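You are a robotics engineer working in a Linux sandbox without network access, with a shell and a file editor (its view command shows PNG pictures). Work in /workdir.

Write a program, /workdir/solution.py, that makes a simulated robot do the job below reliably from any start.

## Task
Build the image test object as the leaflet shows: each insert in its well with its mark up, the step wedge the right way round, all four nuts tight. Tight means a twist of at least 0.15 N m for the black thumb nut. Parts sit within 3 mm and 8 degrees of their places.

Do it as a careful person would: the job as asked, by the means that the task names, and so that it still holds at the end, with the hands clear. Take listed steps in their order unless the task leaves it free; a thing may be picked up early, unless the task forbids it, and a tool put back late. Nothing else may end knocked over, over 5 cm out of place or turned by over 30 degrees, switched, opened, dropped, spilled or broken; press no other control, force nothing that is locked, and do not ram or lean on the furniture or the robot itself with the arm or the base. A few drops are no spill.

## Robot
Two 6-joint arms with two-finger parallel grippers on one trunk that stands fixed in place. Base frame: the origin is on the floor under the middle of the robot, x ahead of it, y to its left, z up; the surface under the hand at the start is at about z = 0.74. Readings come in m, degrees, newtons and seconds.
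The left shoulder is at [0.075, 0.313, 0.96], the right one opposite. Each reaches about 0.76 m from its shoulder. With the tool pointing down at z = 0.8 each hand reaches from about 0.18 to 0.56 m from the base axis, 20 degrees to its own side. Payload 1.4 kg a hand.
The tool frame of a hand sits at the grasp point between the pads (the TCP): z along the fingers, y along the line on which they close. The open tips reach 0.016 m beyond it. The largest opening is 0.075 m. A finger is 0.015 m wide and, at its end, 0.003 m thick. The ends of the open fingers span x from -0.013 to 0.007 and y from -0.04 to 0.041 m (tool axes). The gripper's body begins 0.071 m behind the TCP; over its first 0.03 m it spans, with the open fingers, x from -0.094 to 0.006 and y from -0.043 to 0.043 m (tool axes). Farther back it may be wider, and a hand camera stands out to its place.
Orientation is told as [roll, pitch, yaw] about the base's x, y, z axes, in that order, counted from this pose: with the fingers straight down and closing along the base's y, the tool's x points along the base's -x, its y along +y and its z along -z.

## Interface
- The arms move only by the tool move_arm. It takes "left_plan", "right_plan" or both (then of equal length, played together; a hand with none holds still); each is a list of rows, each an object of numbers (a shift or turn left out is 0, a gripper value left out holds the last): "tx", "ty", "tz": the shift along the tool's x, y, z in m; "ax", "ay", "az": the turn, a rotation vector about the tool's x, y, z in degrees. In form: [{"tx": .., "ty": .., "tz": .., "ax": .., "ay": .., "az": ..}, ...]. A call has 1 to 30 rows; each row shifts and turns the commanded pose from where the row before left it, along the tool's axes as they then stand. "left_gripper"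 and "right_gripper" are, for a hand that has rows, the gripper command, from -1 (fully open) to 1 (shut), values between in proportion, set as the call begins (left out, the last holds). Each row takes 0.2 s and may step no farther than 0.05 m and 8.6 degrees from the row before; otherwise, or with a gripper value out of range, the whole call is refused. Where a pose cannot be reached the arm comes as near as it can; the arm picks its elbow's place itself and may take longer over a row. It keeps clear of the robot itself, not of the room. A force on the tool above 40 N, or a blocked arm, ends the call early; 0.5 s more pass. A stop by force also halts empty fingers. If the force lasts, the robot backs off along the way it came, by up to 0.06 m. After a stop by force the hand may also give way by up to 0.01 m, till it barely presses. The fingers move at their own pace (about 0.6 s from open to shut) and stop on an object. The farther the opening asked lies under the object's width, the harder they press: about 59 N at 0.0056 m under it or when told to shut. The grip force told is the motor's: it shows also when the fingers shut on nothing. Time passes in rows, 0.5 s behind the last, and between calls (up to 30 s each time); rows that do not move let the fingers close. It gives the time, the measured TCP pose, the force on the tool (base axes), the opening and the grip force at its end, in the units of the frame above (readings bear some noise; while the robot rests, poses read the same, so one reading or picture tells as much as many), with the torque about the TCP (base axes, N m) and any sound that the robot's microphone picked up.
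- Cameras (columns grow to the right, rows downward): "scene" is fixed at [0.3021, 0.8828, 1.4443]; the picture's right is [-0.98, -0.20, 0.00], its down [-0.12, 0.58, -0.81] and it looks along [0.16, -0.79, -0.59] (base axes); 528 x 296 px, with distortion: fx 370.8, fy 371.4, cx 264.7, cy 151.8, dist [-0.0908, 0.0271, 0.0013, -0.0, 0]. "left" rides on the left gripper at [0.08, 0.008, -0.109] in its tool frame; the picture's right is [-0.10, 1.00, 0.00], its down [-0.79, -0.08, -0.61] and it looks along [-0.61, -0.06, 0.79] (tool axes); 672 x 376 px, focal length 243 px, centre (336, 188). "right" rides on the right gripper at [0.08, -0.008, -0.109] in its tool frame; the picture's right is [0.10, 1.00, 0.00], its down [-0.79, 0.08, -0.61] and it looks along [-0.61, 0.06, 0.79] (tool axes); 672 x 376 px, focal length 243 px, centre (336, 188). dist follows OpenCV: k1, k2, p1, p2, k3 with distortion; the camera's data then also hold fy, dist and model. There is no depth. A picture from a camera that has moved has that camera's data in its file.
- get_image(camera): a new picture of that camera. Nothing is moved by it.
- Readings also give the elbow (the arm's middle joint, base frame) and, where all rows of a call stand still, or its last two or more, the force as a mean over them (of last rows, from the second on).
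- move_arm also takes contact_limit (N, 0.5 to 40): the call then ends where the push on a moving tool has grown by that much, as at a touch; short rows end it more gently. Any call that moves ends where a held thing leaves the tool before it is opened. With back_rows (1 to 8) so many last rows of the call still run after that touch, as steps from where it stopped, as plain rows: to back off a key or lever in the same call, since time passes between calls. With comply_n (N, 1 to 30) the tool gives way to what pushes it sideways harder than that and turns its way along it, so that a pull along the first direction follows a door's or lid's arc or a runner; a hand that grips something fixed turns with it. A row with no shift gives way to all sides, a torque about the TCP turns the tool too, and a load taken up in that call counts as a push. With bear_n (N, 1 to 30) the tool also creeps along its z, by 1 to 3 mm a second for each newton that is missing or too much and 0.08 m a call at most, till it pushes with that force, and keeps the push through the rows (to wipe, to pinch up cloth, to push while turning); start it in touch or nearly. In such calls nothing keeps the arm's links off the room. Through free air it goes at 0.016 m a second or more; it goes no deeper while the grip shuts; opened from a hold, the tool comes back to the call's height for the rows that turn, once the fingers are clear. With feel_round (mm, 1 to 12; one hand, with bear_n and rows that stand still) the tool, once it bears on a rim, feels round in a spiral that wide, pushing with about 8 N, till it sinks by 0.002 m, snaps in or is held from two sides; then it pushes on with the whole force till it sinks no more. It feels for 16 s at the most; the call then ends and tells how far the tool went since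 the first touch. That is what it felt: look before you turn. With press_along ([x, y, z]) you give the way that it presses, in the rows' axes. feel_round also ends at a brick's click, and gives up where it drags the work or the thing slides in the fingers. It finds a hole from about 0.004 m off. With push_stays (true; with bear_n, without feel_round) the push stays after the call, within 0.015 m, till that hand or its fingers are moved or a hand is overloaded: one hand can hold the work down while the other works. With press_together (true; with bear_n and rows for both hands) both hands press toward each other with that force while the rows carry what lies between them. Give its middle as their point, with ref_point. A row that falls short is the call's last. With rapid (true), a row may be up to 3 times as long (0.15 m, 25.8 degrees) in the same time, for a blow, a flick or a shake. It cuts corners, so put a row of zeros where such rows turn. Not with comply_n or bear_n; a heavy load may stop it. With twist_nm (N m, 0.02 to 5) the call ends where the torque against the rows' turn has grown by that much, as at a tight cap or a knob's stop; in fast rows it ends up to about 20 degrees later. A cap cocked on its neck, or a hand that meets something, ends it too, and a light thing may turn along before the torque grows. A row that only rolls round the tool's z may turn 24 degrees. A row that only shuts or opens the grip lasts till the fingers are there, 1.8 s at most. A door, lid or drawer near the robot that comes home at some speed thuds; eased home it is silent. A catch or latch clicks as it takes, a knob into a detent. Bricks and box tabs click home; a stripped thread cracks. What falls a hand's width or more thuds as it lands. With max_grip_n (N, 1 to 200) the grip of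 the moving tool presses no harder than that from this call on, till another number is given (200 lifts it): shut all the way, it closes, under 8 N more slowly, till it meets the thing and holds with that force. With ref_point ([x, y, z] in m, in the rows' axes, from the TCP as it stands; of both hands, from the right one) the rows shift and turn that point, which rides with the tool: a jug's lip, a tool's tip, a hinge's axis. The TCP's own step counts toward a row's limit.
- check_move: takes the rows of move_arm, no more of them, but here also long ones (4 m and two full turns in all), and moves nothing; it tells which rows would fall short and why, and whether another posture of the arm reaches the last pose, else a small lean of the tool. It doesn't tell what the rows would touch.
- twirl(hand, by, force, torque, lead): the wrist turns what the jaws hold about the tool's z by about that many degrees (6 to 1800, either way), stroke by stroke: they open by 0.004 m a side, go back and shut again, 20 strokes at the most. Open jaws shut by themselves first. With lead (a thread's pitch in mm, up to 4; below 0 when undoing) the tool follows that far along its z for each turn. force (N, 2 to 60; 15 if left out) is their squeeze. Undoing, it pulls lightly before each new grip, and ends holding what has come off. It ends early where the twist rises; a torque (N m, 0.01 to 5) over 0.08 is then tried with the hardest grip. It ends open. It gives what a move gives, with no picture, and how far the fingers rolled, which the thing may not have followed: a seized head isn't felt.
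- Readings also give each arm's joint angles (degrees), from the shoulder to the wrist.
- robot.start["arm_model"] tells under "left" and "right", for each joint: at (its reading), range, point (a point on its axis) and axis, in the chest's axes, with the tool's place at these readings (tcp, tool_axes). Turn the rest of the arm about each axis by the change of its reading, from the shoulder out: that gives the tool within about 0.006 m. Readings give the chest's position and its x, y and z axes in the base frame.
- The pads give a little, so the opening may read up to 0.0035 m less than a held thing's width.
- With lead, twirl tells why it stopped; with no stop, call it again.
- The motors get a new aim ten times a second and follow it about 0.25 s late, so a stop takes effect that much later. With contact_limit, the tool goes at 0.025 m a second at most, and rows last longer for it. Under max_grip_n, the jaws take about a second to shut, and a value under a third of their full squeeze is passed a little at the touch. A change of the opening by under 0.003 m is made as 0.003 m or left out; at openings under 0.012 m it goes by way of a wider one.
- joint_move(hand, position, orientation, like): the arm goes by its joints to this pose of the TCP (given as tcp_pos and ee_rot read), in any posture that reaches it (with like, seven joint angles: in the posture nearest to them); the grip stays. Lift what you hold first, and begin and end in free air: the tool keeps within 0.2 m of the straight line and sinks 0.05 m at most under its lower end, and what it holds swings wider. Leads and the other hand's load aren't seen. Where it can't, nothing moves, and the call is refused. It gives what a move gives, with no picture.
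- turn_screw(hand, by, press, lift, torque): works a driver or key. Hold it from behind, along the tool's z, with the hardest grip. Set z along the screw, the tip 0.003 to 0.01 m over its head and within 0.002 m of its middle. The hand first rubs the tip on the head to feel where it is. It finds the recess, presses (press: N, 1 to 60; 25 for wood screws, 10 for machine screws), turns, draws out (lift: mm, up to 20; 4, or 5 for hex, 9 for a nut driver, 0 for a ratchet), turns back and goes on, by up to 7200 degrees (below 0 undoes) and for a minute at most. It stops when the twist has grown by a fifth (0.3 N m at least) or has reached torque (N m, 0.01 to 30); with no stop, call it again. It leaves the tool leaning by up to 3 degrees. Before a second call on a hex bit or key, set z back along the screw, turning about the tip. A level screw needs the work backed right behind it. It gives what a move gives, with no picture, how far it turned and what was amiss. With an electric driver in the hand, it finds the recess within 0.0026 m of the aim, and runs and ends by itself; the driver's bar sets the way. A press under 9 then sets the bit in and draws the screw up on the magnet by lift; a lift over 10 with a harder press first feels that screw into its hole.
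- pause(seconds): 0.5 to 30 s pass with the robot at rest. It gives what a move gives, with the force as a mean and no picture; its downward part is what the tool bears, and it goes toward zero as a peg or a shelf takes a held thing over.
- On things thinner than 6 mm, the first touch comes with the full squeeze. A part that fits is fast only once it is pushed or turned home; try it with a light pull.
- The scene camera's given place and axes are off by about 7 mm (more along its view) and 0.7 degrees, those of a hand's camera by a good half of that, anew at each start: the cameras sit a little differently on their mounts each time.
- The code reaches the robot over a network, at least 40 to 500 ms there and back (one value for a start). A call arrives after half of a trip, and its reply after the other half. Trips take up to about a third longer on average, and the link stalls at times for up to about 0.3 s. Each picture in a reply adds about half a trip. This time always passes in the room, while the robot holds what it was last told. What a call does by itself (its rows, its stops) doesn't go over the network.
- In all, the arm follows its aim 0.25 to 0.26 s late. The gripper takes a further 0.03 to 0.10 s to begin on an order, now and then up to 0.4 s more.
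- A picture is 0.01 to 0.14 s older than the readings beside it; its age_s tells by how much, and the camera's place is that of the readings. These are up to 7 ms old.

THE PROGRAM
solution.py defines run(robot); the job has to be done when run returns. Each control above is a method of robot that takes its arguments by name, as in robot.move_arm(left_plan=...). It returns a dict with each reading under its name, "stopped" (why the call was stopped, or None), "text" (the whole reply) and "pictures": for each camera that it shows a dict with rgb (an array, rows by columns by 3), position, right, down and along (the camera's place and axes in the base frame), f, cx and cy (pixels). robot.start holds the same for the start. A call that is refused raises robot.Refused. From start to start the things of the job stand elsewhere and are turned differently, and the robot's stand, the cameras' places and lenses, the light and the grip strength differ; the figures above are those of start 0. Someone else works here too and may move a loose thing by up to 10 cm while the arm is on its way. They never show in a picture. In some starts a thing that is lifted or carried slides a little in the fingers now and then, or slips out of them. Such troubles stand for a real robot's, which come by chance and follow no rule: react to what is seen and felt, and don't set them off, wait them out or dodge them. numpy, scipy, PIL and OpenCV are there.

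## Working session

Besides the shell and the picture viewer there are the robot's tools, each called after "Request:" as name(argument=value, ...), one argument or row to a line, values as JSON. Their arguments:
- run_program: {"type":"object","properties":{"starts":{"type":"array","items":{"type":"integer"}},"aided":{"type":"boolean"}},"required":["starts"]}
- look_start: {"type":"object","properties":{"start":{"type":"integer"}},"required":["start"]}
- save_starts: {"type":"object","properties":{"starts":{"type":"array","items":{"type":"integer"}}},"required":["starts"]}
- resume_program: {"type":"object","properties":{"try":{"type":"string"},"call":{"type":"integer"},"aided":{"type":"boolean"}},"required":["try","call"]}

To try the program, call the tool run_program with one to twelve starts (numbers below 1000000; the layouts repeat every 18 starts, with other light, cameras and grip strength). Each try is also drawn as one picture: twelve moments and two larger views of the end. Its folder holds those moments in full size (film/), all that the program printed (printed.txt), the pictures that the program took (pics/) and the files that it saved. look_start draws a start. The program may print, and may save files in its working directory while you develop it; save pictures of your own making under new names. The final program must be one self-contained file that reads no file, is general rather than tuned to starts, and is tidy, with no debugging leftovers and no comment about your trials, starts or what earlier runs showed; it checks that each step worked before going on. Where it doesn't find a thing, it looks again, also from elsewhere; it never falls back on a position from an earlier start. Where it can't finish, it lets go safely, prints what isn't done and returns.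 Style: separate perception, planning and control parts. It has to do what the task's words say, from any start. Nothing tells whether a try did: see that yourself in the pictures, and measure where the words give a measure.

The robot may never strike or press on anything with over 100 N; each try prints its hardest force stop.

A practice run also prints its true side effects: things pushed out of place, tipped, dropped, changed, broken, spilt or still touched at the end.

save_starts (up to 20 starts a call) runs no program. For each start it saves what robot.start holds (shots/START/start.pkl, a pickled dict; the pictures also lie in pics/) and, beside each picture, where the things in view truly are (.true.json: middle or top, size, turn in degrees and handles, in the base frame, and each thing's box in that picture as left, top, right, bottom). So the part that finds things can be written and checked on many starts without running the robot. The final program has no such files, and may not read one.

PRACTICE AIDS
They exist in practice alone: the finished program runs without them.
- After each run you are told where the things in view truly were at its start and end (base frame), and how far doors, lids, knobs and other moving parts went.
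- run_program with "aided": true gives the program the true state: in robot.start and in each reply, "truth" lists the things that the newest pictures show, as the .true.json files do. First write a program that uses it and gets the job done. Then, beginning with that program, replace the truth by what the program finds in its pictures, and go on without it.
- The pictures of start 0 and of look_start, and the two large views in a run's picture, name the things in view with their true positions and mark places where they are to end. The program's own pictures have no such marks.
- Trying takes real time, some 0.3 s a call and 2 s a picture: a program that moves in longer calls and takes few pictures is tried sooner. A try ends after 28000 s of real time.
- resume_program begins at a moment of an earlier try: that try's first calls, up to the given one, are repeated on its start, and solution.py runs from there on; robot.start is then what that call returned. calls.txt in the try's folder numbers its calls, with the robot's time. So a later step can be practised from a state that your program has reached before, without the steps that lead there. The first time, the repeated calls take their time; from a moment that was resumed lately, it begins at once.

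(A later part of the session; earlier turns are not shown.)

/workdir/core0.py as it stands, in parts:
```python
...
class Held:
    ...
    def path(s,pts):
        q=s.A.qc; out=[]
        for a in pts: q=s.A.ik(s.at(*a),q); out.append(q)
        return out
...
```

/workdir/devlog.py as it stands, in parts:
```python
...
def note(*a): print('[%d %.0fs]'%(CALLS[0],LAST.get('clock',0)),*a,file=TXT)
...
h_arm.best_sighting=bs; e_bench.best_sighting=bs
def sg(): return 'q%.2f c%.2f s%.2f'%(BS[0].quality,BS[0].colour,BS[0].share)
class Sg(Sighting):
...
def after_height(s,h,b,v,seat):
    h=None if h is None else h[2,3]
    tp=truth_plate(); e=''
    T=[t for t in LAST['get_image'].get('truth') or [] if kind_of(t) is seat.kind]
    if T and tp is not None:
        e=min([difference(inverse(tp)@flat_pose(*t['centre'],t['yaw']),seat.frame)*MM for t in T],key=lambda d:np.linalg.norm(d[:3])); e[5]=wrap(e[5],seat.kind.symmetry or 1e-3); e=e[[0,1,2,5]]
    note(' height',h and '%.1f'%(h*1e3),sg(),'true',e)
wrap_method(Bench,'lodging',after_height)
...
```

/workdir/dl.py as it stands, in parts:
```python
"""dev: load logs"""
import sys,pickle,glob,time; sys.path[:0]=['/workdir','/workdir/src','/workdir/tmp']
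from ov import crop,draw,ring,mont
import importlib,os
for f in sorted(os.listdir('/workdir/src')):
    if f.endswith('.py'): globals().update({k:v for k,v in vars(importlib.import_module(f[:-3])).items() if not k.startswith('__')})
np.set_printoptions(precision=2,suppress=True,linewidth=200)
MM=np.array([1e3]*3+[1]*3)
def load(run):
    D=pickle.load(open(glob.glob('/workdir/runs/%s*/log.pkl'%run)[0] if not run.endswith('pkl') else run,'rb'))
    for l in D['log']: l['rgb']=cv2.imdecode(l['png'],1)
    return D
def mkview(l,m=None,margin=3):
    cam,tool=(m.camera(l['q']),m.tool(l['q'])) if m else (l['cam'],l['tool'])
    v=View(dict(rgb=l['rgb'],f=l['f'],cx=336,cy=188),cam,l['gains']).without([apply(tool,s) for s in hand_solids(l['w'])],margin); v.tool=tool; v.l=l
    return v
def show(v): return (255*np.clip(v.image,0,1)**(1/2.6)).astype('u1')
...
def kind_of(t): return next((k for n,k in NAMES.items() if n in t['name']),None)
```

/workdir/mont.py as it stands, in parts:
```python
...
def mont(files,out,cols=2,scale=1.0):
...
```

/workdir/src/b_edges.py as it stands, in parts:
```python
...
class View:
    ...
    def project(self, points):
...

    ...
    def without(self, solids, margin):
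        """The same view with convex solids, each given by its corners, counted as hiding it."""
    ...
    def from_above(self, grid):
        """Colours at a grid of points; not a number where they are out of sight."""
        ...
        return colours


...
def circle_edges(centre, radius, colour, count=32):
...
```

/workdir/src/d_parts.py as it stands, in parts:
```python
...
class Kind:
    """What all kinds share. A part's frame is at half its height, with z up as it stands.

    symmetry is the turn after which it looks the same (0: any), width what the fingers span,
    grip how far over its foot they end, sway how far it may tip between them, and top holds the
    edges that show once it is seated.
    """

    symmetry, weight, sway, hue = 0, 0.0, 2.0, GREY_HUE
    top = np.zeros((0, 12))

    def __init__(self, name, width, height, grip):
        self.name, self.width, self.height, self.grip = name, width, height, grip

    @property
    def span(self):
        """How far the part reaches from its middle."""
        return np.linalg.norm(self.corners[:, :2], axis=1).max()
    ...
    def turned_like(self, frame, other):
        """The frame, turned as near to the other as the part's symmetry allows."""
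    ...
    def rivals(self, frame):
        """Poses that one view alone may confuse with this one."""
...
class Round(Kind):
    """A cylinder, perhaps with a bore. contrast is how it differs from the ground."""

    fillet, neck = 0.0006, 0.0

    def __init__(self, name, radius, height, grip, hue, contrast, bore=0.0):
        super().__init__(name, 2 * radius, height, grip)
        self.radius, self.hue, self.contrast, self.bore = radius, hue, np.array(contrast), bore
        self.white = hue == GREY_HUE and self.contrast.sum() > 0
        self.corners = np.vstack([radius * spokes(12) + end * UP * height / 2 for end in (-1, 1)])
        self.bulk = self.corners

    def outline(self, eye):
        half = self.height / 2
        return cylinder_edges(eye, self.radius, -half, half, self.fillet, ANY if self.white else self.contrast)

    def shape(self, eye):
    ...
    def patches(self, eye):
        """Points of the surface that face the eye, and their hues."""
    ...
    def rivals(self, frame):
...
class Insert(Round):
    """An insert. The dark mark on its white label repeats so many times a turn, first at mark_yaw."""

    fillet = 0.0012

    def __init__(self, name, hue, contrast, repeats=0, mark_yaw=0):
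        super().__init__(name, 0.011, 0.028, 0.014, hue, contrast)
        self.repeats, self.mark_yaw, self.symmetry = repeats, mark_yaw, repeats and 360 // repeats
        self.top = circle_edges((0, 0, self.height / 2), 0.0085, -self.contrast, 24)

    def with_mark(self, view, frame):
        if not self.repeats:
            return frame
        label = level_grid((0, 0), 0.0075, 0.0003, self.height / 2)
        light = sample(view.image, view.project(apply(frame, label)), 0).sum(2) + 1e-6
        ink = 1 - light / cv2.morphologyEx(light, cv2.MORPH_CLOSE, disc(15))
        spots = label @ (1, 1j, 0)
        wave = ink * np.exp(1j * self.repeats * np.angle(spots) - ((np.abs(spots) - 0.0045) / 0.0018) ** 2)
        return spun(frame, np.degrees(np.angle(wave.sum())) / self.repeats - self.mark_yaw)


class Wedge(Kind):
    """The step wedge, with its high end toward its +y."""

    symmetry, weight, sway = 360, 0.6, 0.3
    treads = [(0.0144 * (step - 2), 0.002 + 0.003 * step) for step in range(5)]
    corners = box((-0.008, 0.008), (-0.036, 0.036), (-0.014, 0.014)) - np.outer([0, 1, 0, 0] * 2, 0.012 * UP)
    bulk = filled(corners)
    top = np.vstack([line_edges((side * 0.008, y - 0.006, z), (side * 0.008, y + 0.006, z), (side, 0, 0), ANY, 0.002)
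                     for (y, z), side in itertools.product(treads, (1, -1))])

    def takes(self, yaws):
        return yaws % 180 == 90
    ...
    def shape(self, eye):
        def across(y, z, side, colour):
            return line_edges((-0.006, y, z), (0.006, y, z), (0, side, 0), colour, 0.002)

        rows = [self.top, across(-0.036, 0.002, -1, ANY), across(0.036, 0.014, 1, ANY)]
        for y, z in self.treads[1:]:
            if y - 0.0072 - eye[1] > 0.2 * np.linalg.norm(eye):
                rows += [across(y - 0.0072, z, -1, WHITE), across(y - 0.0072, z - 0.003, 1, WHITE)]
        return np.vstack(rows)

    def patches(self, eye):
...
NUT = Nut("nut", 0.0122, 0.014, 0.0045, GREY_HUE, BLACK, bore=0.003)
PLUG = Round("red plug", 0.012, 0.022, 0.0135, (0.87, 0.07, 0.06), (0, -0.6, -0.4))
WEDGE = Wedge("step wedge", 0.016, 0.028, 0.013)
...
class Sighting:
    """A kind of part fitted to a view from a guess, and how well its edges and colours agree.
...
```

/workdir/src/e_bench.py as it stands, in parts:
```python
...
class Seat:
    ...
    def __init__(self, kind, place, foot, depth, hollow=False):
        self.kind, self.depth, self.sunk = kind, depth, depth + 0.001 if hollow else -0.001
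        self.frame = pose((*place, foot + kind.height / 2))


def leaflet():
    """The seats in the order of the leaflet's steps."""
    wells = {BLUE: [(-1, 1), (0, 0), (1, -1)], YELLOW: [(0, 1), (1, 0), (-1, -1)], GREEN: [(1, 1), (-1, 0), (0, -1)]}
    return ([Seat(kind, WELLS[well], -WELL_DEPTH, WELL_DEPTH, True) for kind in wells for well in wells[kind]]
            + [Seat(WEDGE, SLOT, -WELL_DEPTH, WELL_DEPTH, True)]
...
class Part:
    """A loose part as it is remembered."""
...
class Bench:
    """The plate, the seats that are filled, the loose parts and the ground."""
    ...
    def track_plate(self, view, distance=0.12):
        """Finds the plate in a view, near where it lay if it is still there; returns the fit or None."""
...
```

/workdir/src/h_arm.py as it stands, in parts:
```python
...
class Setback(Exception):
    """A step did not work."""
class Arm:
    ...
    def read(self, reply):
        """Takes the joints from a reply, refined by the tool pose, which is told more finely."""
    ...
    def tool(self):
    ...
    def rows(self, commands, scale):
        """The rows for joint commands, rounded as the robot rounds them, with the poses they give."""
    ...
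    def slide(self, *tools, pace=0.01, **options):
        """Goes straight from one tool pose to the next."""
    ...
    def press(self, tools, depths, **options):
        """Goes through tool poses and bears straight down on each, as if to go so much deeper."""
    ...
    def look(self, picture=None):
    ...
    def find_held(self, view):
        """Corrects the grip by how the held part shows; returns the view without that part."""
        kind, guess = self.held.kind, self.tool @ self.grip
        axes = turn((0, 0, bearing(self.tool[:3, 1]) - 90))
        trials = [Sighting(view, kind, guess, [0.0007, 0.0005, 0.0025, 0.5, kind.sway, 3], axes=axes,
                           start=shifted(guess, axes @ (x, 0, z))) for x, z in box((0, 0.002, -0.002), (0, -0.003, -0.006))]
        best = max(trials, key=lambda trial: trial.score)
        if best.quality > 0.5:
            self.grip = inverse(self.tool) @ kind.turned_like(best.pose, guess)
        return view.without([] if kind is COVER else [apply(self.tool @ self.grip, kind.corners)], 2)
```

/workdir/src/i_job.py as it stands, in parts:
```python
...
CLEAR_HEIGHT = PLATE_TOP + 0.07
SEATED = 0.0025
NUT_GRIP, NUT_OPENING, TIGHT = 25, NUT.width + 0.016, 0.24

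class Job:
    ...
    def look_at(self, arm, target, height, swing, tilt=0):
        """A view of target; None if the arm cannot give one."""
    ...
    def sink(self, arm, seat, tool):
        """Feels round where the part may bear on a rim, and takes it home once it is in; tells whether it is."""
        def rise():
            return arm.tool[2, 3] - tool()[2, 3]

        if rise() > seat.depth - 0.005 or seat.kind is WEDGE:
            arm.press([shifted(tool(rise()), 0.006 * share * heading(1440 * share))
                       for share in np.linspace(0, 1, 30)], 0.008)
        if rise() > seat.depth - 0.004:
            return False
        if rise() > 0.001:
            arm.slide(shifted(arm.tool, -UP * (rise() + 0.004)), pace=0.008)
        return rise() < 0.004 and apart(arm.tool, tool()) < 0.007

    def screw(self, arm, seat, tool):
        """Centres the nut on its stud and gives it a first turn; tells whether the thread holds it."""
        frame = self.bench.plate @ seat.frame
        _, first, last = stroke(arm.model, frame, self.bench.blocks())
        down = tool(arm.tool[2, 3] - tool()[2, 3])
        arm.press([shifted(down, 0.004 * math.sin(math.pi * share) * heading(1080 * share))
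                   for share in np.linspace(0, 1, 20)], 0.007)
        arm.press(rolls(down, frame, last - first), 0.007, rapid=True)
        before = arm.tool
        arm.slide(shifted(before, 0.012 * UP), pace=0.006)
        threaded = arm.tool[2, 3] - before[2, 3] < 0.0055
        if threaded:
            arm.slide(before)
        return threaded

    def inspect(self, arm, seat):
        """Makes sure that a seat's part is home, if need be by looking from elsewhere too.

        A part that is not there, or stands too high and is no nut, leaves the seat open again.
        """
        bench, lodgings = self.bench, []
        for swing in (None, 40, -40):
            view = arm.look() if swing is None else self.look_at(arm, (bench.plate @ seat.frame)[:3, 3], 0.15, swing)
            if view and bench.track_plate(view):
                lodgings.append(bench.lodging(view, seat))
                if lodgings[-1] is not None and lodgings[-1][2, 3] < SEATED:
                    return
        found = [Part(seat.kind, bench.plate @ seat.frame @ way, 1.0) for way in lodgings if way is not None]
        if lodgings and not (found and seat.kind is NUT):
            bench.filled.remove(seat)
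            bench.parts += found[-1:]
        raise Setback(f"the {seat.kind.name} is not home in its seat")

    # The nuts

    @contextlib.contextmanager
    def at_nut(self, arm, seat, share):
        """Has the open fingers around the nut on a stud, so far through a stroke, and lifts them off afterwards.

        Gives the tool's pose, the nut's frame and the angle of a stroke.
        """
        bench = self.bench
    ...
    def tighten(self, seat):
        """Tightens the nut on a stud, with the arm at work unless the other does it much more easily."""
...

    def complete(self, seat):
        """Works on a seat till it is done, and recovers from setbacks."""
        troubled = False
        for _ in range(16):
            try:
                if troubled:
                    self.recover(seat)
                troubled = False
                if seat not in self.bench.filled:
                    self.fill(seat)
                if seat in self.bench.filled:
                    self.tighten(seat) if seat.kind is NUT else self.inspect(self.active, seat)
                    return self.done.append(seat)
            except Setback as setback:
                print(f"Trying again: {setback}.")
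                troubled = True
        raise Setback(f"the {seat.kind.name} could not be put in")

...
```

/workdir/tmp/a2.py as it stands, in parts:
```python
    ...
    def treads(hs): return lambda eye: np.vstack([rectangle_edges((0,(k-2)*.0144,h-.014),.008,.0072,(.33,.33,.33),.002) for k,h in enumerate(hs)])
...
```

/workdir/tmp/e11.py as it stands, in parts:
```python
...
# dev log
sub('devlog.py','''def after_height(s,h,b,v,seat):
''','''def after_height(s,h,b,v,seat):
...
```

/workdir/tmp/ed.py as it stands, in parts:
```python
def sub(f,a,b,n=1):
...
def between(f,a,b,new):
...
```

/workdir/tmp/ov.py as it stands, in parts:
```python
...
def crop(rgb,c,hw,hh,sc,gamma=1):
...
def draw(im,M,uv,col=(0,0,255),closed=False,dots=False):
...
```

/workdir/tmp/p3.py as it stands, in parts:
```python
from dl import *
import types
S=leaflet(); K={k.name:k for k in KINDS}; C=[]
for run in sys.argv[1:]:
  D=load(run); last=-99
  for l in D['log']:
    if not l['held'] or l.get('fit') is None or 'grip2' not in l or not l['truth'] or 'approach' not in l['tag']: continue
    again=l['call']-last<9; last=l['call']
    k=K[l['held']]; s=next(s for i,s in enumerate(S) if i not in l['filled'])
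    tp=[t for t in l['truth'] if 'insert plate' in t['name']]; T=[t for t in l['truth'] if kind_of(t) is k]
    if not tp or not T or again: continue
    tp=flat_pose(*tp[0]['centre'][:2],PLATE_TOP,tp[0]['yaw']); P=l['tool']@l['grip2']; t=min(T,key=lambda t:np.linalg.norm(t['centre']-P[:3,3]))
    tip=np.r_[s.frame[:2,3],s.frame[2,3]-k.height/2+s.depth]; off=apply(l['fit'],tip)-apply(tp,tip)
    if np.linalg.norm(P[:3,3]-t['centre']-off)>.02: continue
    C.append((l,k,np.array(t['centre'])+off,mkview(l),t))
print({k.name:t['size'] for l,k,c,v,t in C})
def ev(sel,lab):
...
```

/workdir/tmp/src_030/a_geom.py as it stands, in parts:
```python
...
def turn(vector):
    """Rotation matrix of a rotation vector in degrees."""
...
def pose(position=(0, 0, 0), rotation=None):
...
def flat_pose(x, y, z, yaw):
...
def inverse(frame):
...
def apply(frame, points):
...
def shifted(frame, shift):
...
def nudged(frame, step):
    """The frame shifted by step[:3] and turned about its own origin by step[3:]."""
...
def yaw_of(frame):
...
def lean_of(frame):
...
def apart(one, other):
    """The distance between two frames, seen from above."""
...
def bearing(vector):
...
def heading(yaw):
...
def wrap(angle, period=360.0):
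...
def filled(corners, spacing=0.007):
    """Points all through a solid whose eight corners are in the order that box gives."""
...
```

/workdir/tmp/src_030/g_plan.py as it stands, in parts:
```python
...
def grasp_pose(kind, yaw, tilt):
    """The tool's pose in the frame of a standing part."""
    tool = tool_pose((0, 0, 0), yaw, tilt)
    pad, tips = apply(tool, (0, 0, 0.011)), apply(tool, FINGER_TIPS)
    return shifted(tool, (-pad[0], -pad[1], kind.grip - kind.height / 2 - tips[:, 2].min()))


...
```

```bash
cd /workdir && python3 - <<'E'
import sys; sys.path.insert(0,'tmp')
from ed import *
import inspect, ed; print(inspect.getsource(ed))
E
python3 - <<'E'
s=open('/workdir/tmp/p3.py').read(); s=s[:s.index("print({k.name")]
s+='''
import types
ims=[]
for l,k,c,v,t in C:
    if k is not WEDGE: continue
    a=types.SimpleNamespace(held=types.SimpleNamespace(kind=k),tool=l['tool'],grip=l['grip']); Arm.find_held(a,v); P=l['tool']@a.grip
    ax=turn((0,0,bearing(l['tool'][:3,1])-90)); print(l['call'],'prior',ax.T@((l['tool']@l['grip'])[:3,3]-c)*1e3,'post',ax.T@(P[:3,3]-c)*1e3,t['tilt'])
    im,M=crop(show(v),v.project(P[:3,3]),60,95,3)
    draw(im,M,v.project(apply(P,k.shape(apply(inverse(P),v.eye))[:,:3])),(255,0,0),dots=True)
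    Q=pose(c,P[:3,:3]); draw(im,M,v.project(apply(Q,k.shape(apply(inverse(Q),v.eye))[:,:3])),(0,255,0),dots=True); ims.append(im)
mont(ims,'tmp/m.png',4,1)
'''
open('/workdir/tmp/p6.py','w').write(s)
E
./r p6 031_start2 031_start3 030_start1 030_start2 030_start3 030_start4
```

```text
def sub(f,a,b,n=1):
    p='/workdir/'+(f if '.' in f else [x for x in __import__('glob').glob('/workdir/src/%s_*.py'%f)][0][9:]); s=open(p).read()
    assert s.count(a)>=1,('NOT FOUND',f,a[:70]); assert n==0 or s.count(a)==n,('COUNT',s.count(a),a[:70]); open(p,'w').write(s.replace(a,b))
def between(f,a,b,new):
    p='/workdir/'+(f if '.' in f else [x for x in __import__('glob').glob('/workdir/src/%s_*.py'%f)][0][9:]); s=open(p).read()
    assert s.count(a)==1,('COUNT',s.count(a),a); i=s.index(a); j=s.index(b,i+len(a)) if b else len(s); open(p,'w').write(s[:i]+new+s[j:])

189 prior [-1.53 -0.07  2.11] post [-2.53 -0.29 -3.3 ] 7
207 prior [ 0.29 -0.69 -0.66] post [ 0.4  -0.54 -0.1 ] 0
223 prior [-16.3    0.38  -3.35] post [-16.3    0.38  -3.35] 0
252 prior [-1.44 -0.07  1.3 ] post [-0.53 -0.04 -0.21] 1
209 prior [-0.1  -0.94 -0.36] post [-1.14 -0.52  1.13] 2
213 prior [-0.4   0.38 -0.65] post [0.29 0.56 0.54] 1
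287 prior [ 0.08 -0.42  0.48] post [-0.61 -0.79 -2.54] 4
```

View /workdir/tmp/m.png

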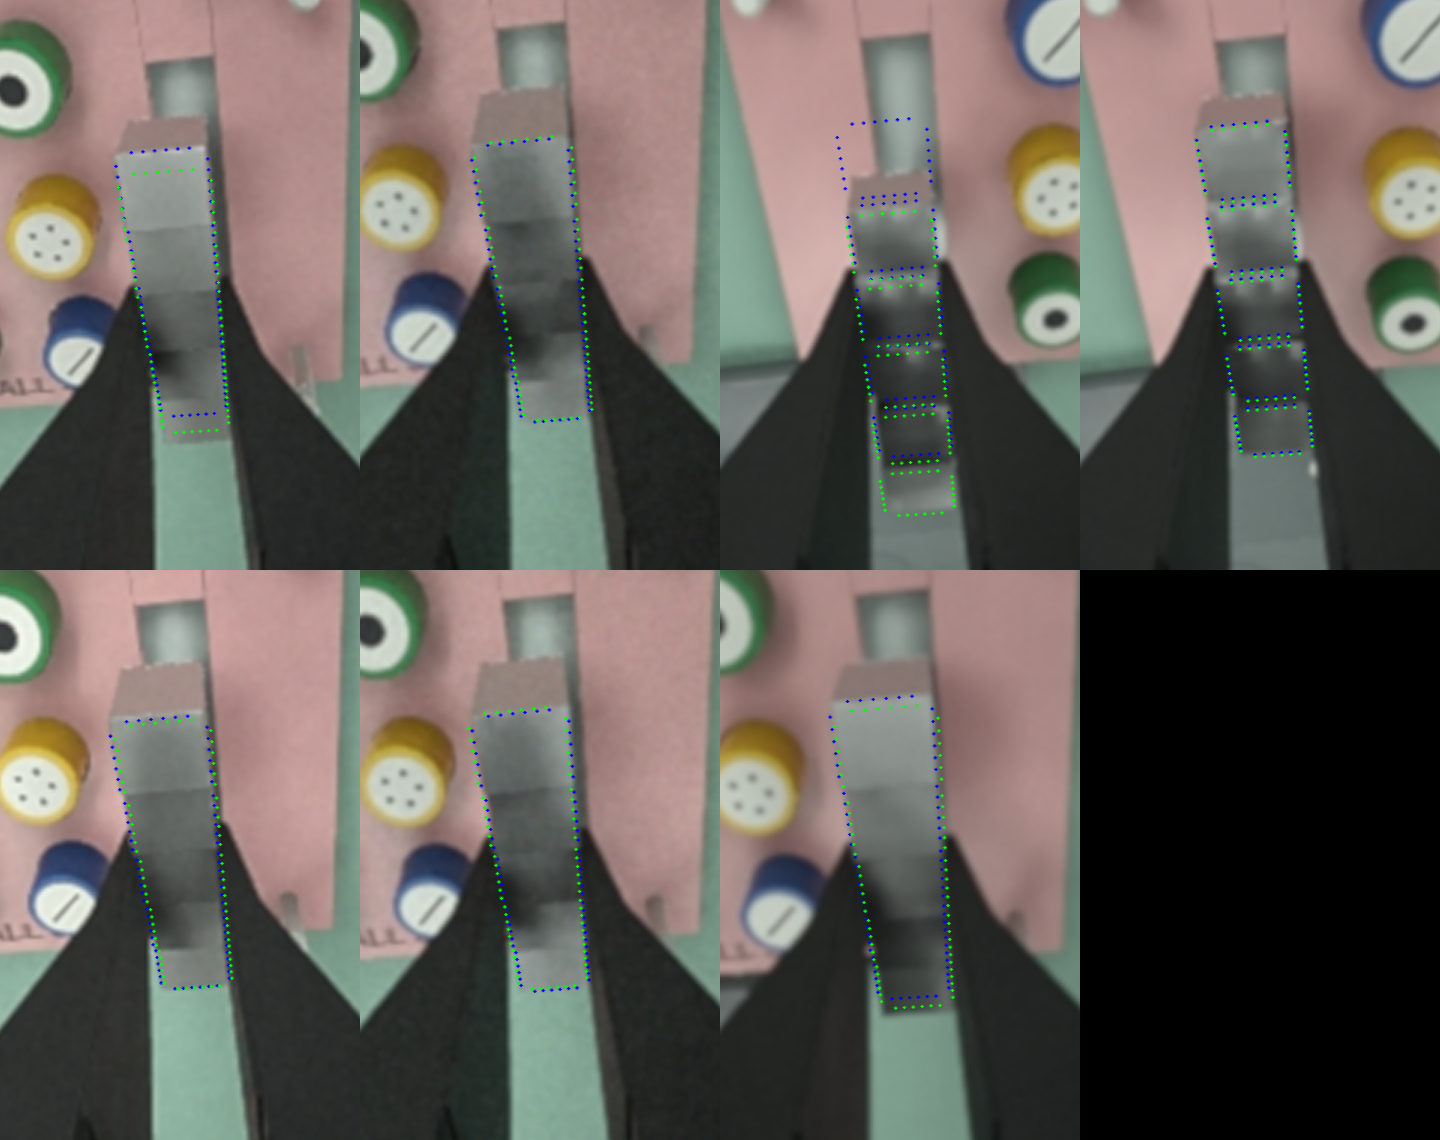

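```bash
cd /workdir && cp -r src tmp/src_031 && cat > tmp/e12.py <<'E'
from ed import *
sub('d',"self.top = circle_edges((0, 0, self.height / 2), 0.0085, -self.contrast, 24)","self.top = circle_edges((0, 0, self.height / 2 - 0.0007), 0.0083, -self.contrast, 24)")
sub('d',"""        for y, z in self.treads[1:]:
            if y - 0.0072""","""        if abs(eye[1]) > 0.05:
            rows.append(across(math.copysign(0.036, eye[1]), -0.014, np.sign(eye[1]), ANY))
        for y, z in self.treads[1:]:
            if y - 0.0072""")
E
(cd tmp && python3 e12.py) && python3 - <<'E'
s=open('/workdir/tmp/p3.py').read(); s=s[:s.index("print({k.name")]
s+='''
import types
ims=[]
for sway in (3,5):
 WEDGE.sway=sway
 for l,k,c,v,t in C:
    if k is not WEDGE: continue
    best=None; tool=l['tool']; guess=tool@l['grip']; axes = turn((0, 0, bearing(tool[:3, 1]) - 90))
    tr=[Sighting(v,k,guess,[0.0007, 0.0005, 0.0025, 0.5, k.sway, 3], axes=axes,start=nudged(guess,np.r_[axes@(x,0,z),axes@(0,a,0)])) for x,z,a in box((0,.002,-.002),(0,-.003,-.006),(0,2*sway,-2*sway))]
    b=max(tr,key=lambda t:t.score); P=b.pose; b0=max(tr[::3],key=lambda t:t.score)
    print(l['call'],'prior',axes.T@(guess[:3,3]-c)*1e3,'post',axes.T@(P[:3,3]-c)*1e3,'%.1f'%lean_of(P),t['tilt'],'q%.2f'%b.quality,'| no tip starts',axes.T@(b0.pose[:3,3]-c)*1e3,'%.1f'%lean_of(b0.pose))
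    im,M=crop(show(v),v.project(P[:3,3]),60,95,3)
    draw(im,M,v.project(apply(P,k.shape(apply(inverse(P),v.eye))[:,:3])),(255,0,0),dots=True); ims.append(im)
mont(ims[:7],'tmp/m.png',4,1)
'''
open('/workdir/tmp/p6.py','w').write(s)
E
./r p6 031_start2 031_start3 030_start1 030_start2 030_start3 030_start4
```

```text
189 prior [-1.53 -0.07  2.11] post [-0.55 -0.33  0.6 ] 7.4 7 q0.89 | no tip starts [-0.58 -0.27  0.6 ] 7.4
207 prior [ 0.29 -0.69 -0.66] post [ 0.47 -0.63 -0.12] 0.0 0 q0.91 | no tip starts [ 0.49 -0.58 -0.19] 0.1
223 prior [-16.3    0.38  -3.35] post [-16.03   0.39  -3.  ] 0.9 0 q0.39 | no tip starts [-16.03   0.39  -3.  ] 0.9
252 prior [-1.44 -0.07  1.3 ] post [-0.22 -0.08 -0.56] 1.1 1 q0.60 | no tip starts [-0.22 -0.08 -0.56] 1.1
209 prior [-0.1  -0.94 -0.36] post [ 0.15 -0.85 -0.65] 1.1 2 q0.91 | no tip starts [ 0.15 -0.85 -0.65] 1.1
213 prior [-0.4   0.38 -0.65] post [0.49 0.54 0.37] 0.6 1 q0.94 | no tip starts [0.5  0.55 0.26] 0.6
287 prior [ 0.08 -0.42  0.48] post [ 0.61 -0.63 -0.49] 4.7 4 q0.89 | no tip starts [ 0.59 -0.63 -0.44] 4.7
189 prior [-1.53 -0.07  2.11] post [-0.6  -0.25  0.66] 7.5 7 q0.92 | no tip starts [-0.6  -0.25  0.66] 7.5
207 prior [ 0.29 -0.69 -0.66] post [ 0.48 -0.57 -0.16] 0.1 0 q0.86 | no tip starts [ 0.48 -0.6  -0.23] 0.0
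223 prior [-16.3    0.38  -3.35] post [-16.25  -0.15  -2.86] 0.5 0 q0.35 | no tip starts [-16.07   0.49  -2.91] 0.9
252 prior [-1.44 -0.07  1.3 ] post [-0.32 -0.07 -0.44] 1.2 1 q0.61 | no tip starts [-0.32 -0.07 -0.44] 1.2
209 prior [-0.1  -0.94 -0.36] post [ 0.17 -0.87 -0.7 ] 1.1 2 q0.91 | no tip starts [ 0.17 -0.87 -0.7 ] 1.1
213 prior [-0.4   0.38 -0.65] post [0.5  0.56 0.28] 0.6 1 q0.91 | no tip starts [0.5  0.56 0.28] 0.6
287 prior [ 0.08 -0.42  0.48] post [ 0.65 -0.65 -0.54] 4.7 4 q0.92 | no tip starts [ 0.65 -0.65 -0.54] 4.7
```

```bash
cd /workdir && cat > tmp/y1.py <<'E'
from dl import *
# y1 RUN...: changes of the seated inserts' yaw over a run
S=leaflet()
for run in sys.argv[1:]:
  D=load(run); last={}; print(run)
  for l in D['log']:
    tp=[t for t in l['truth'] or [] if 'insert plate' in t['name']]
    if not tp: continue
    tp=flat_pose(*tp[0]['centre'][:2],PLATE_TOP,tp[0]['yaw']); ch=[]
    for i,s in enumerate(S[:6]):
        if i not in l['filled']: continue
        for t in l['truth']:
            if kind_of(t) is s.kind and np.linalg.norm(apply(inverse(tp),t['centre'])-s.frame[:3,3])<.005:
                y=round(wrap(t['yaw']-yaw_of(tp),s.kind.symmetry))
                if abs(y-last.get(i,0))>1: ch.append('%d:%d'%(i,y)); last[i]=y
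    if ch: print('  ',l['call'],l['tag'],len(l['filled']),*ch)
E
./r y1 031_start2 031_start3 030_start1 030_start3 030_start4
```

```text
031_start2
   421 find_plate<approach 18 1:-3 3:4 5:2
   493 find_plate<approach 19 3:6 5:5
   527 inspect<tighten 19 0:-2
031_start3
   91 inspect<complete 1 0:4
   111 inspect<complete 2 1:-11
   309 find_plate<approach 16 2:8 3:5 5:-5
   370 find_plate<approach 17 0:7
   547 inspect<tighten 19 1:-13
030_start1
   554 find_plate<approach 18 3:-3
   596 measure<tighten 18 2:2
   624 find_plate<approach 19 4:-2
030_start3
   105 measure<fill 2 1:2
   309 measure<fill 15 2:2
   328 find_plate<approach 16 4:2
   424 find_plate<approach 17 0:2
   490 measure<tighten 17 4:0
030_start4
   391 find_plate<approach 15 0:7 3:4 4:5 5:2
   403 find_plate<approach 16 2:2 3:1
   532 look_at<search 17 0:9
   814 find_plate<approach 17 1:-2 2:0 5:0
```

```bash
cd /workdir && cat > tmp/y2.py <<'E'
from dl import *
S=leaflet(); D=load(sys.argv[1]); a,b=map(int,sys.argv[2:4])
for l in D['log']:
    tp=[t for t in l['truth'] or [] if 'insert plate' in t['name']]
    if not tp or not a<=l['call']<=b: continue
    t0=tp[0]; tp=flat_pose(*t0['centre'][:2],PLATE_TOP,t0['yaw']); ch=['  .']*6; cv=''
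    for t in l['truth']:
        for i,s in enumerate(S[:6]):
            if kind_of(t) is s.kind and np.linalg.norm(apply(inverse(tp),t['centre'])-s.frame[:3,3])<.005: ch[i]='%3d'%round(wrap(t['yaw']-yaw_of(tp),s.kind.symmetry))
        if kind_of(t) is COVER: cv=(t['centre'],t['yaw'],t.get('tilt'))
    print(l['call'],l['tag'][:12],*ch,t0['centre'],t0['yaw'],cv)
E
./r y2 031_start3 266 425; ./r y2 031_start2 340 530; ./lg 031_start3 "move|STOP" 130 | awk -F'[[ ]' '$2>296 && $2<312'
```

```text
266 inspect<comp   4 -11   1   0   0   1 [0.334, -0.006, 0.766] 98.0 ([0.545, -0.176, 0.753], 0.0, 0)
269 look_at<tour   4 -11   1   0   0   1 [0.334, -0.006, 0.766] 98.0 ([0.545, -0.176, 0.753], 0.0, 0)
271 look_at<tour   4 -11   1   0   0   1 [0.334, -0.006, 0.766] 98.0 ([0.545, -0.176, 0.753], 0.0, 0)
273 look_at<tour   4 -11   1   0   0   1 [0.334, -0.006, 0.766] 98.0 ([0.545, -0.176, 0.753], 0.0, 0)
275 look_at<tour   4 -11   1   0   0   1 [0.334, -0.006, 0.766] 98.0 ([0.545, -0.176, 0.753], 0.0, 0)
277 look_at<tour   4 -11   1   0   0   1 [0.334, -0.006, 0.766] 98.0 ([0.545, -0.176, 0.753], 0.0, 0)
279 take<fill   4 -11   1   0   0   1 [0.334, -0.006, 0.766] 98.0 ([0.545, -0.176, 0.753], 0.0, 0)
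283 find_plate<a   4 -11   1   0   0   1 [0.334, -0.006, 0.766] 98.0 ([0.331, -0.005, 0.808], -82.0, 0)
289 inspect<comp   4 -11   1   0   0   1 [0.334, -0.006, 0.766] 98.0 ([0.333, -0.006, 0.788], -81.0, 0)
291 take<fill   4 -11   1   0   0   1 [0.334, -0.006, 0.766] 98.0 ([0.333, -0.006, 0.788], -81.0, 0)
297 find_plate<a   4 -11   1   0   0   1 [0.334, -0.006, 0.766] 98.0 ([0.333, -0.006, 0.788], -81.0, 0)
309 find_plate<a   5 -12   8   5   0  -5 [0.334, -0.007, 0.766] 97.0 ([0.334, -0.007, 0.788], -83.0, 0)
343 inspect<tigh   5 -12   7   4   0  -6 [0.334, -0.007, 0.766] 98.0 ([0.334, -0.007, 0.788], -83.0, 0)
346 find_plate<a   5 -12   7   4   0  -6 [0.334, -0.007, 0.766] 98.0 ([0.334, -0.007, 0.788], -83.0, 0)
355 take<fill   5 -12   7   4   0  -6 [0.334, -0.007, 0.766] 98.0 ([0.334, -0.007, 0.788], -83.0, 0)
359 find_plate<a   5 -12   7   4   0  -6 [0.334, -0.007, 0.766] 98.0 ([0.334, -0.007, 0.788], -83.0, 0)
370 find_plate<a   7 -11   8   4   0  -4 [0.334, -0.008, 0.766] 98.0 ([0.334, -0.007, 0.788], -82.0, 0)
413 inspect<tigh   7 -11   8   4   0  -4 [0.334, -0.007, 0.766] 98.0 ([0.334, -0.007, 0.788], -82.0, 0)
416 find_plate<a   7 -11   8   4   0  -4 [0.334, -0.007, 0.766] 98.0 ([0.334, -0.007, 0.788], -82.0, 0)
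425 take<fill   7 -11   8   4   0  -4 [0.334, -0.007, 0.766] 98.0 ([0.334, -0.007, 0.788], -82.0, 0)
341 take<fill   0  -1   0   1  -1  -1 [0.346, -0.009, 0.766] 103.0 ([0.345, -0.009, 0.789], 103.0, 0)
345 find_plate<a   0  -1   0   1  -1  -1 [0.346, -0.009, 0.766] 103.0 ([0.345, -0.009, 0.789], 103.0, 0)
356 find_plate<a   0  -1   0   1  -1  -1 [0.344, -0.01, 0.766] 104.0 ([0.344, -0.011, 0.789], 104.0, 0)
393 inspect<tigh   0  -1   0   1  -1  -1 [0.344, -0.01, 0.766] 104.0 ([0.344, -0.01, 0.789], 103.0, 0)
396 find_plate<a   0  -1   0   1  -1  -1 [0.344, -0.01, 0.766] 104.0 ([0.344, -0.01, 0.789], 103.0, 0)
405 take<fill   0  -1   0   1  -1  -1 [0.344, -0.01, 0.766] 104.0 ([0.344, -0.01, 0.789], 103.0, 0)
409 find_plate<a   0  -1   0   1  -1  -1 [0.344, -0.01, 0.766] 104.0 ([0.344, -0.01, 0.789], 103.0, 0)
421 find_plate<a   0  -3   0   4   0   2 [0.344, -0.012, 0.766] 103.0 ([0.343, -0.012, 0.789], 103.0, 0)
455 inspect<tigh  -1  -4  -1   3  -1   1 [0.344, -0.011, 0.766] 104.0 ([0.344, -0.011, 0.788], 103.0, 0)
458 find_plate<a  -1  -4  -1   3  -1   1 [0.344, -0.011, 0.766] 104.0 ([0.344, -0.011, 0.788], 103.0, 0)
467 take<fill  -1  -4  -1   3  -1   1 [0.344, -0.011, 0.766] 104.0 ([0.344, -0.011, 0.788], 103.0, 0)
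477 take<fill  -1  -4  -1   3  -1   1 [0.344, -0.011, 0.766] 104.0 ([0.344, -0.011, 0.788], 103.0, 0)
481 find_plate<a  -1  -4  -1   3  -1   1 [0.344, -0.011, 0.766] 104.0 ([0.344, -0.011, 0.788], 103.0, 0)
493 find_plate<a  -1  -2   1   6   0   5 [0.343, -0.01, 0.766] 104.0 ([0.343, -0.01, 0.788], 104.0, 0)
527 inspect<tigh  -2  -3   0   5  -1   4 [0.343, -0.009, 0.766] 105.0 ([0.343, -0.009, 0.788], 104.0, 0)
530 find_plate<a  -2  -3   0   5  -1   4 [0.343, -0.009, 0.766] 105.0 ([0.343, -0.009, 0.788], 104.0, 0)
[298 586s] move slide<put 4 miss [-0.8 0.4 -0.1 0. 0.2 0.2] w22.8 z814.1
[299 588s] move trace<press<put 8 miss [-0.4 -1.9 0.9 -0. 0.3 -0.4] w22.5 z809.1
[300 593s] move trace<press<screw 20 miss [-1.4 -0.3 -0.2 -0.3 0.2 -0.4] w22.5 z808.9
[301 596s] move trace<press<screw 12 miss [-1.4 -0.9 -0.3 -0.1 0. 0.5] w21.6 z808.8
[302 597s] move slide<screw<put 4 miss [-2.5 -1.9 -11.6 -0.4 0.7 -0.2] w21.6 z809.2
[303 599s] move slide<screw<put 2 miss [-1.6 -1.4 -0.3 -0.4 0.4 -0.] w21.6 z808.5
[308 611s] move travel<approach<at_nut 33 miss [1.4 0.2 -1.6 -0.1 0. -0.1] w40.5 z830.5
[310 614s] move slide<at_nut<run_down 6 miss [0.3 -0.6 1.7 0.1 -0.2 -0.1] w40.5 z806.5
```

```bash
cd /workdir && cat > tmp/e13.py <<'E'
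from ed import *
sub('d',"""    grip how far over its foot they end, sway how far it may tip between them, and top holds the
    edges that show once it is seated.
    \"\"\"

    symmetry, weight, sway, hue = 0, 0.0, 2.0, GREY_HUE
""","""    grip how far over its foot they end, sway how far it may tip between them, balance how far
    along its y its weight lies, and top holds the edges that show once it is seated.
    \"\"\"

    symmetry, weight, balance, sway, hue = 0, 0.0, 0.0, 2.0, GREY_HUE
""")
sub('d',"symmetry, weight, sway = 360, 0.6, 0.3","symmetry, weight, balance, sway = 360, 0.6, 0.004, 4.0")
sub('d',"""    fillet, neck = 0.0006, 0.0

    def __init__(self, name, radius, height, grip, hue, contrast, bore=0.0):
        super().__init__(name, 2 * radius, height, grip)
        self.radius, self.hue, self.contrast, self.bore = radius, hue, np.array(contrast), bore
""","""    neck = 0.0

    def __init__(self, name, radius, height, grip, hue, contrast, bore=0.0, fillet=0.0006):
        super().__init__(name, 2 * radius, height, grip)
        self.radius, self.hue, self.contrast, self.bore, self.fillet = radius, hue, np.array(contrast), bore, fillet
""")
sub('d',"""    fillet = 0.0012

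    def __init__(self, name, hue, contrast, repeats=0, mark_yaw=0):
        super().__init__(name, 0.011, 0.028, 0.014, hue, contrast)""","""    def __init__(self, name, hue, contrast, repeats=0, mark_yaw=0):
        super().__init__(name, 0.011, 0.028, 0.014, hue, contrast, fillet=0.0012)""")
sub('d',"(0.87, 0.07, 0.06), (0, -0.6, -0.4))","(0.87, 0.07, 0.06), (0, -0.6, -0.4), fillet=0.002)")
sub('g',"return shifted(tool, (-pad[0], -pad[1], kind.grip","return shifted(tool, (-pad[0], kind.balance - pad[1], kind.grip")
sub('e',"""        self.frame = pose((*place, foot + kind.height / 2))
""","""        self.frame = pose((*place, foot + kind.height / 2))

    def flaw(self, lodging):
        \"\"\"How far a pose, from that of the seat, is from home. Up to 1 will do.\"\"\"
        yaw = wrap(yaw_of(lodging), self.kind.symmetry) if self.kind.symmetry else 0
        return max(lodging[2, 3] / 0.0025, abs(yaw) / 5)
""")
between('h',"""        kind, guess = self.held.kind, self.tool @ self.grip""","""        return view.without([] if kind""","""        kind, frame = self.held.kind, self.tool @ self.grip
        axes = turn((0, 0, bearing(self.tool[:3, 1]) - 90))
        for guesses, least in (([frame], 0.5), (kind.rivals(frame), 0.6)):
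            trials = [(Sighting(view, kind, guess, [0.0007, 0.0005, 0.0025, 0.5, kind.sway, 3], axes=axes,
                                start=shifted(guess, axes @ (x, 0, z))), guess)
                      for guess in guesses for x, z in box((0, 0.002, -0.002), (0, -0.003, -0.006))]
            best, guess = max(trials, key=lambda trial: trial[0].score, default=(None, None))
            if best and best.quality > least:
                self.grip = inverse(self.tool) @ kind.turned_like(best.pose, guess)
                break
""")
sub('i',"SEATED = 0.0025\n","")
between('i',"""        def rise():""","""    def screw(""","""        def rise():
            return arm.tool[2, 3] - tool()[2, 3]

        def feel_round():
            arm.press([shifted(tool(rise()), 0.006 * share * heading(1440 * share))
                       for share in np.linspace(0, 1, 30)], 0.008)

        if rise() > seat.depth - 0.005 or seat.kind is WEDGE:
            feel_round()
        if rise() > seat.depth - 0.004:
            return False
        if rise() > 0.001:
            arm.slide(shifted(arm.tool, -UP * (rise() + 0.004)), pace=0.008)
        if rise() > 0.003:
            feel_round()
        return rise() < 0.004 and apart(arm.tool, tool()) < 0.007

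""")
between('i',"""        A part that is not there, or stands too high""","""    # The nuts""","""        A part that is not there, or sits badly and is no nut, leaves the seat open again.
        \"\"\"
        bench, seen, lodgings = self.bench, False, []
        for swing in (None, 40, -40):
            view = arm.look() if swing is None else self.look_at(arm, (bench.plate @ seat.frame)[:3, 3], 0.15, swing)
            if view and bench.track_plate(view):
                seen, lodging = True, bench.lodging(view, seat)
                lodgings += [] if lodging is None else [lodging]
                if lodgings and np.mean([seat.flaw(lodging) for lodging in lodgings]) < 1:
                    return
        if seen and not (lodgings and seat.kind is NUT):
            bench.filled.remove(seat)
            bench.parts += [Part(seat.kind, bench.plate @ seat.frame @ lodging, 1.0) for lodging in lodgings[:1]]
        raise Setback(f"the {seat.kind.name} is not home in its seat")

""")
sub('i',"""                if seat in self.bench.filled:
                    self.tighten(seat) if seat.kind is NUT else self.inspect(self.active, seat)
                    return self.done.append(seat)
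""","""                if seat in self.bench.filled:
                    self.finish(seat)
                    return
""")
sub('i',"""    def complete(self, seat):""","""    def finish(self, seat):
        if seat.kind is NUT:
            self.tighten(seat)
        else:
            self.inspect(self.active, seat)
        self.done.append(seat)

    def complete(self, seat):""")
sub('devlog.py',"""    h=None if h is None else h[2,3]
""","""    y='' if h is None or not seat.kind.symmetry else 'yaw %.1f'%wrap(yaw_of(h),seat.kind.symmetry); h=None if h is None else h[2,3]
""")
sub('devlog.py',"note(' height',h and '%.1f'%(h*1e3),sg(),'true',e)","note(' height',h and '%.1f'%(h*1e3),y,sg(),'true',e)")
E
(cd tmp && python3 e13.py) && cat > tmp/l1.py <<'E'
from dl import *
# l1 RUN...: lodging estimates at inspect views against the truth
R={}
for run in sys.argv[1:]:
  D=load(run)
  for l in D['log']:
    if not l['tag'].startswith(('inspect','measure')) or l.get('fit') is None: continue
    b=Bench(); b.filled=[b.seats[i] for i in l['filled']]; b.plate=l['plate']; v=mkview(l); s=b.filled[-1] if b.filled else None
    tp=[t for t in l['truth'] if 'insert plate' in t['name']]
    if s is None or not tp or not b.track_plate(v): continue
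    tp=flat_pose(*tp[0]['centre'][:2],PLATE_TOP,tp[0]['yaw']); T=[t for t in l['truth'] if kind_of(t) is s.kind and np.linalg.norm(apply(inverse(tp),t['centre'])-s.frame[:3,3])<.015]
    h=b.lodging(v,s)
    if h is None: print(run,l['call'],s.kind.name,'none',len(T)); continue
    if not T: R.setdefault(s.kind.name+'?',[]).append((h[2,3]*1e3,0,s.flaw(h))); continue
    dz=T[0]['centre'][2]-PLATE_TOP-s.frame[2,3]; dy=wrap(yaw_of(h)-T[0]['yaw']+yaw_of(tp),s.kind.symmetry or 1e-3)
    R.setdefault(s.kind.name,[]).append(((h[2,3]-dz)*1e3,dy,s.flaw(h)))
    if s.flaw(h)>.8: print(run,l['call'],s.kind.name,'flaw %.2f'%s.flaw(h),'dz true %.1f est %.1f'%(dz*1e3,h[2,3]*1e3),'dyaw %.1f'%dy)
for n,v in R.items(): v=np.array(v); print(n,len(v),v.mean(0),v.std(0),abs(v).max(0))
E
./r l1 031_start2 031_start3 030_start1 030_start2 030_start3 030_start4; cat tmp/w2.py
```

```text
031_start2 197 step wedge flaw 2.05 dz true 5.0 est 5.1 dyaw 0.4
031_start2 225 spacer flaw 0.81 dz true 1.0 est 2.0 dyaw 0.0
031_start3 111 blue insert flaw 2.20 dz true 0.0 est 0.6 dyaw -0.0
030_start1 284 spacer none 1
030_start2 216 step wedge flaw 2.02 dz true 6.0 est 5.0 dyaw 0.2
030_start2 243 spacer none 1
030_start3 238 spacer none 1
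030_start3 253 spacer flaw 0.80 dz true 1.0 est 2.0 dyaw -0.0
030_start3 268 spacer none 0
030_start4 306 spacer none 1
030_start4 321 spacer flaw 0.85 dz true 1.0 est 2.1 dyaw -0.0
blue insert 18 [0.13 0.22 0.38] [0.43 1.61 0.46] [0.79 3.03 2.2 ]
yellow insert 18 [-0.01  0.17  0.15] [0.45 0.69 0.13] [0.97 1.27 0.45]
green insert 18 [0.17 0.   0.09] [0.45 0.   0.16] [1.42 0.   0.57]
step wedge 6 [-0.66 -0.07  0.72] [0.57 0.37 0.93] [1.46 0.72 2.05]
spacer 17 [-0.44 -0.    0.28] [0.93 0.   0.32] [1.77 0.   0.85]
cover 6 [-0.74 -0.13  0.1 ] [0.5  0.39 0.07] [1.55 0.67 0.23]
nut? 32 [-0.01  0.    0.09] [0.59 0.   0.16] [1.48 0.   0.59]
red plug 3 [-0.79  0.    0.08] [1.2  0.   0.11] [2.33 0.   0.24]
spacer? 3 [0.45 0.   0.18] [0.45 0.   0.18] [1.07 0.   0.43]
nut 3 [-0.31  0.    0.  ] [0.1 0.  0. ] [0.45 0.   0.  ]
from dl import *
# wedge seat check over all views before the cover
S=leaflet()
for run in sys.argv[1:]:
    D=load(run); out=[]
    for l in D['log']:
        if 9 in l['filled'] and 14 not in l['filled'] and l.get('fit') is not None and not l['held']:
            b=Bench(); b.plate=l['fit']; b.filled=[b.seats[i] for i in l['filled']]; v=mkview(l); e=apply(inverse(b.plate@S[9].frame),v.eye)
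            if np.linalg.norm(e)>.24: continue
            f=b.lodging(v,b.seats[9]); out.append('%d(%.0f,%.0f,%.0f):%s'%(l['call'],*(e*100),'-' if f is None else '%.1f/%.0f'%(f[2,3]*1e3,turn_of(f[:3,:3])[0])))
    print(run,' '.join(out))
```

```bash
cd /workdir && cat > tmp/l2.py <<'E'
from dl import *
import e_bench
# l2 RUN:call ...: lodging fits of the last filled seat
BS=[None]; old=best_sighting
def bs(*a,**k): BS[0]=old(*a,**k); BS[1:]=[a[0],k]; return BS[0]
e_bench.best_sighting=bs; ims=[]; DS={}
for a in sys.argv[1:]:
    run,call=a.split(':')[:2]; D=DS.get(run) or DS.setdefault(run,load(run)); l=next(l for l in D['log'] if l['call']==int(call))
    b=Bench(); b.filled=[b.seats[i] for i in l['filled']]; b.plate=l['plate']; v=mkview(l); s=b.filled[-1] if a.count(':')<2 else b.seats[int(a.split(':')[2])]; b.track_plate(v); h=b.lodging(v,s); t=BS[0]; k=s.kind; v=BS[1]
    pts,hues=k.patches(apply(inverse(t.pose),v.eye)); col=v.from_above(apply(t.pose,pts)[None])[0]; sh=(col+5e-4)/(col+5e-4).sum(1,keepdims=True)
    print(a,h is not None,'q%.2f c%.2f s%.2f'%(t.quality,t.colour,t.share),(inverse(b.plate@s.frame)@t.pose)[:3,3]*1e3,'hue side',np.nanmedian(sh[:len(sh)//3],0),'top',np.nanmedian(sh[-20:],0))
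    f=Fit([v],k.shape,t.pose,[1e-5]*3+[.01]*3); m=f.matches[0]; im,M=crop(show(v),v.project(t.pose[:3,3]),40,45,4); uv=v.project(apply(f.pose,m.local))
    draw(im,M,uv[f.agree>.5],(0,255,0),dots=True); draw(im,M,uv[f.agree<=.5],(0,0,255),dots=True); cv2.putText(im,a[4:],(3,14),0,.5,(255,255,255)); ims.append(im)
mont(ims,'tmp/m.png',4,1)
E
./r l2 030_start1:284 030_start2:243 030_start3:238 030_start3:268 030_start4:306 031_start3:227 031_start2:212 031_start3:266
```

```text
030_start1:284 False q0.80 c0.32 s0.74 [-0.3   0.25  1.02] hue side [0.41 0.32 0.27] top [0.33 0.36 0.31]
030_start2:243 False q0.49 c0.81 s0.73 [ 1.3  -2.   11.12] hue side [0.39 0.33 0.28] top [0.33 0.36 0.31]
030_start3:238 False q0.79 c0.40 s0.76 [0.18 0.33 0.87] hue side [0.41 0.33 0.25] top [0.32 0.36 0.32]
030_start3:268 False q0.82 c0.48 s0.75 [ 0.25 -0.1   1.5 ] hue side [0.41 0.32 0.27] top [0.33 0.37 0.31]
030_start4:306 False q0.80 c0.24 s0.74 [0.25 0.03 0.8 ] hue side [0.42 0.33 0.26] top [0.33 0.36 0.31]
031_start3:227 True q0.83 c0.54 s0.72 [ 0.08 -0.09  0.88] hue side [0.4  0.33 0.27] top [0.32 0.36 0.31]
031_start2:212 True q0.83 c0.64 s0.73 [ 0.26 -0.16  0.01] hue side [0.39 0.33 0.28] top [0.33 0.36 0.31]
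031_start3:266 True q0.88 c0.88 s0.72 [ 0.5  -0.34  1.83] hue side [0.37 0.34 0.29] top [0.32 0.36 0.32]
```

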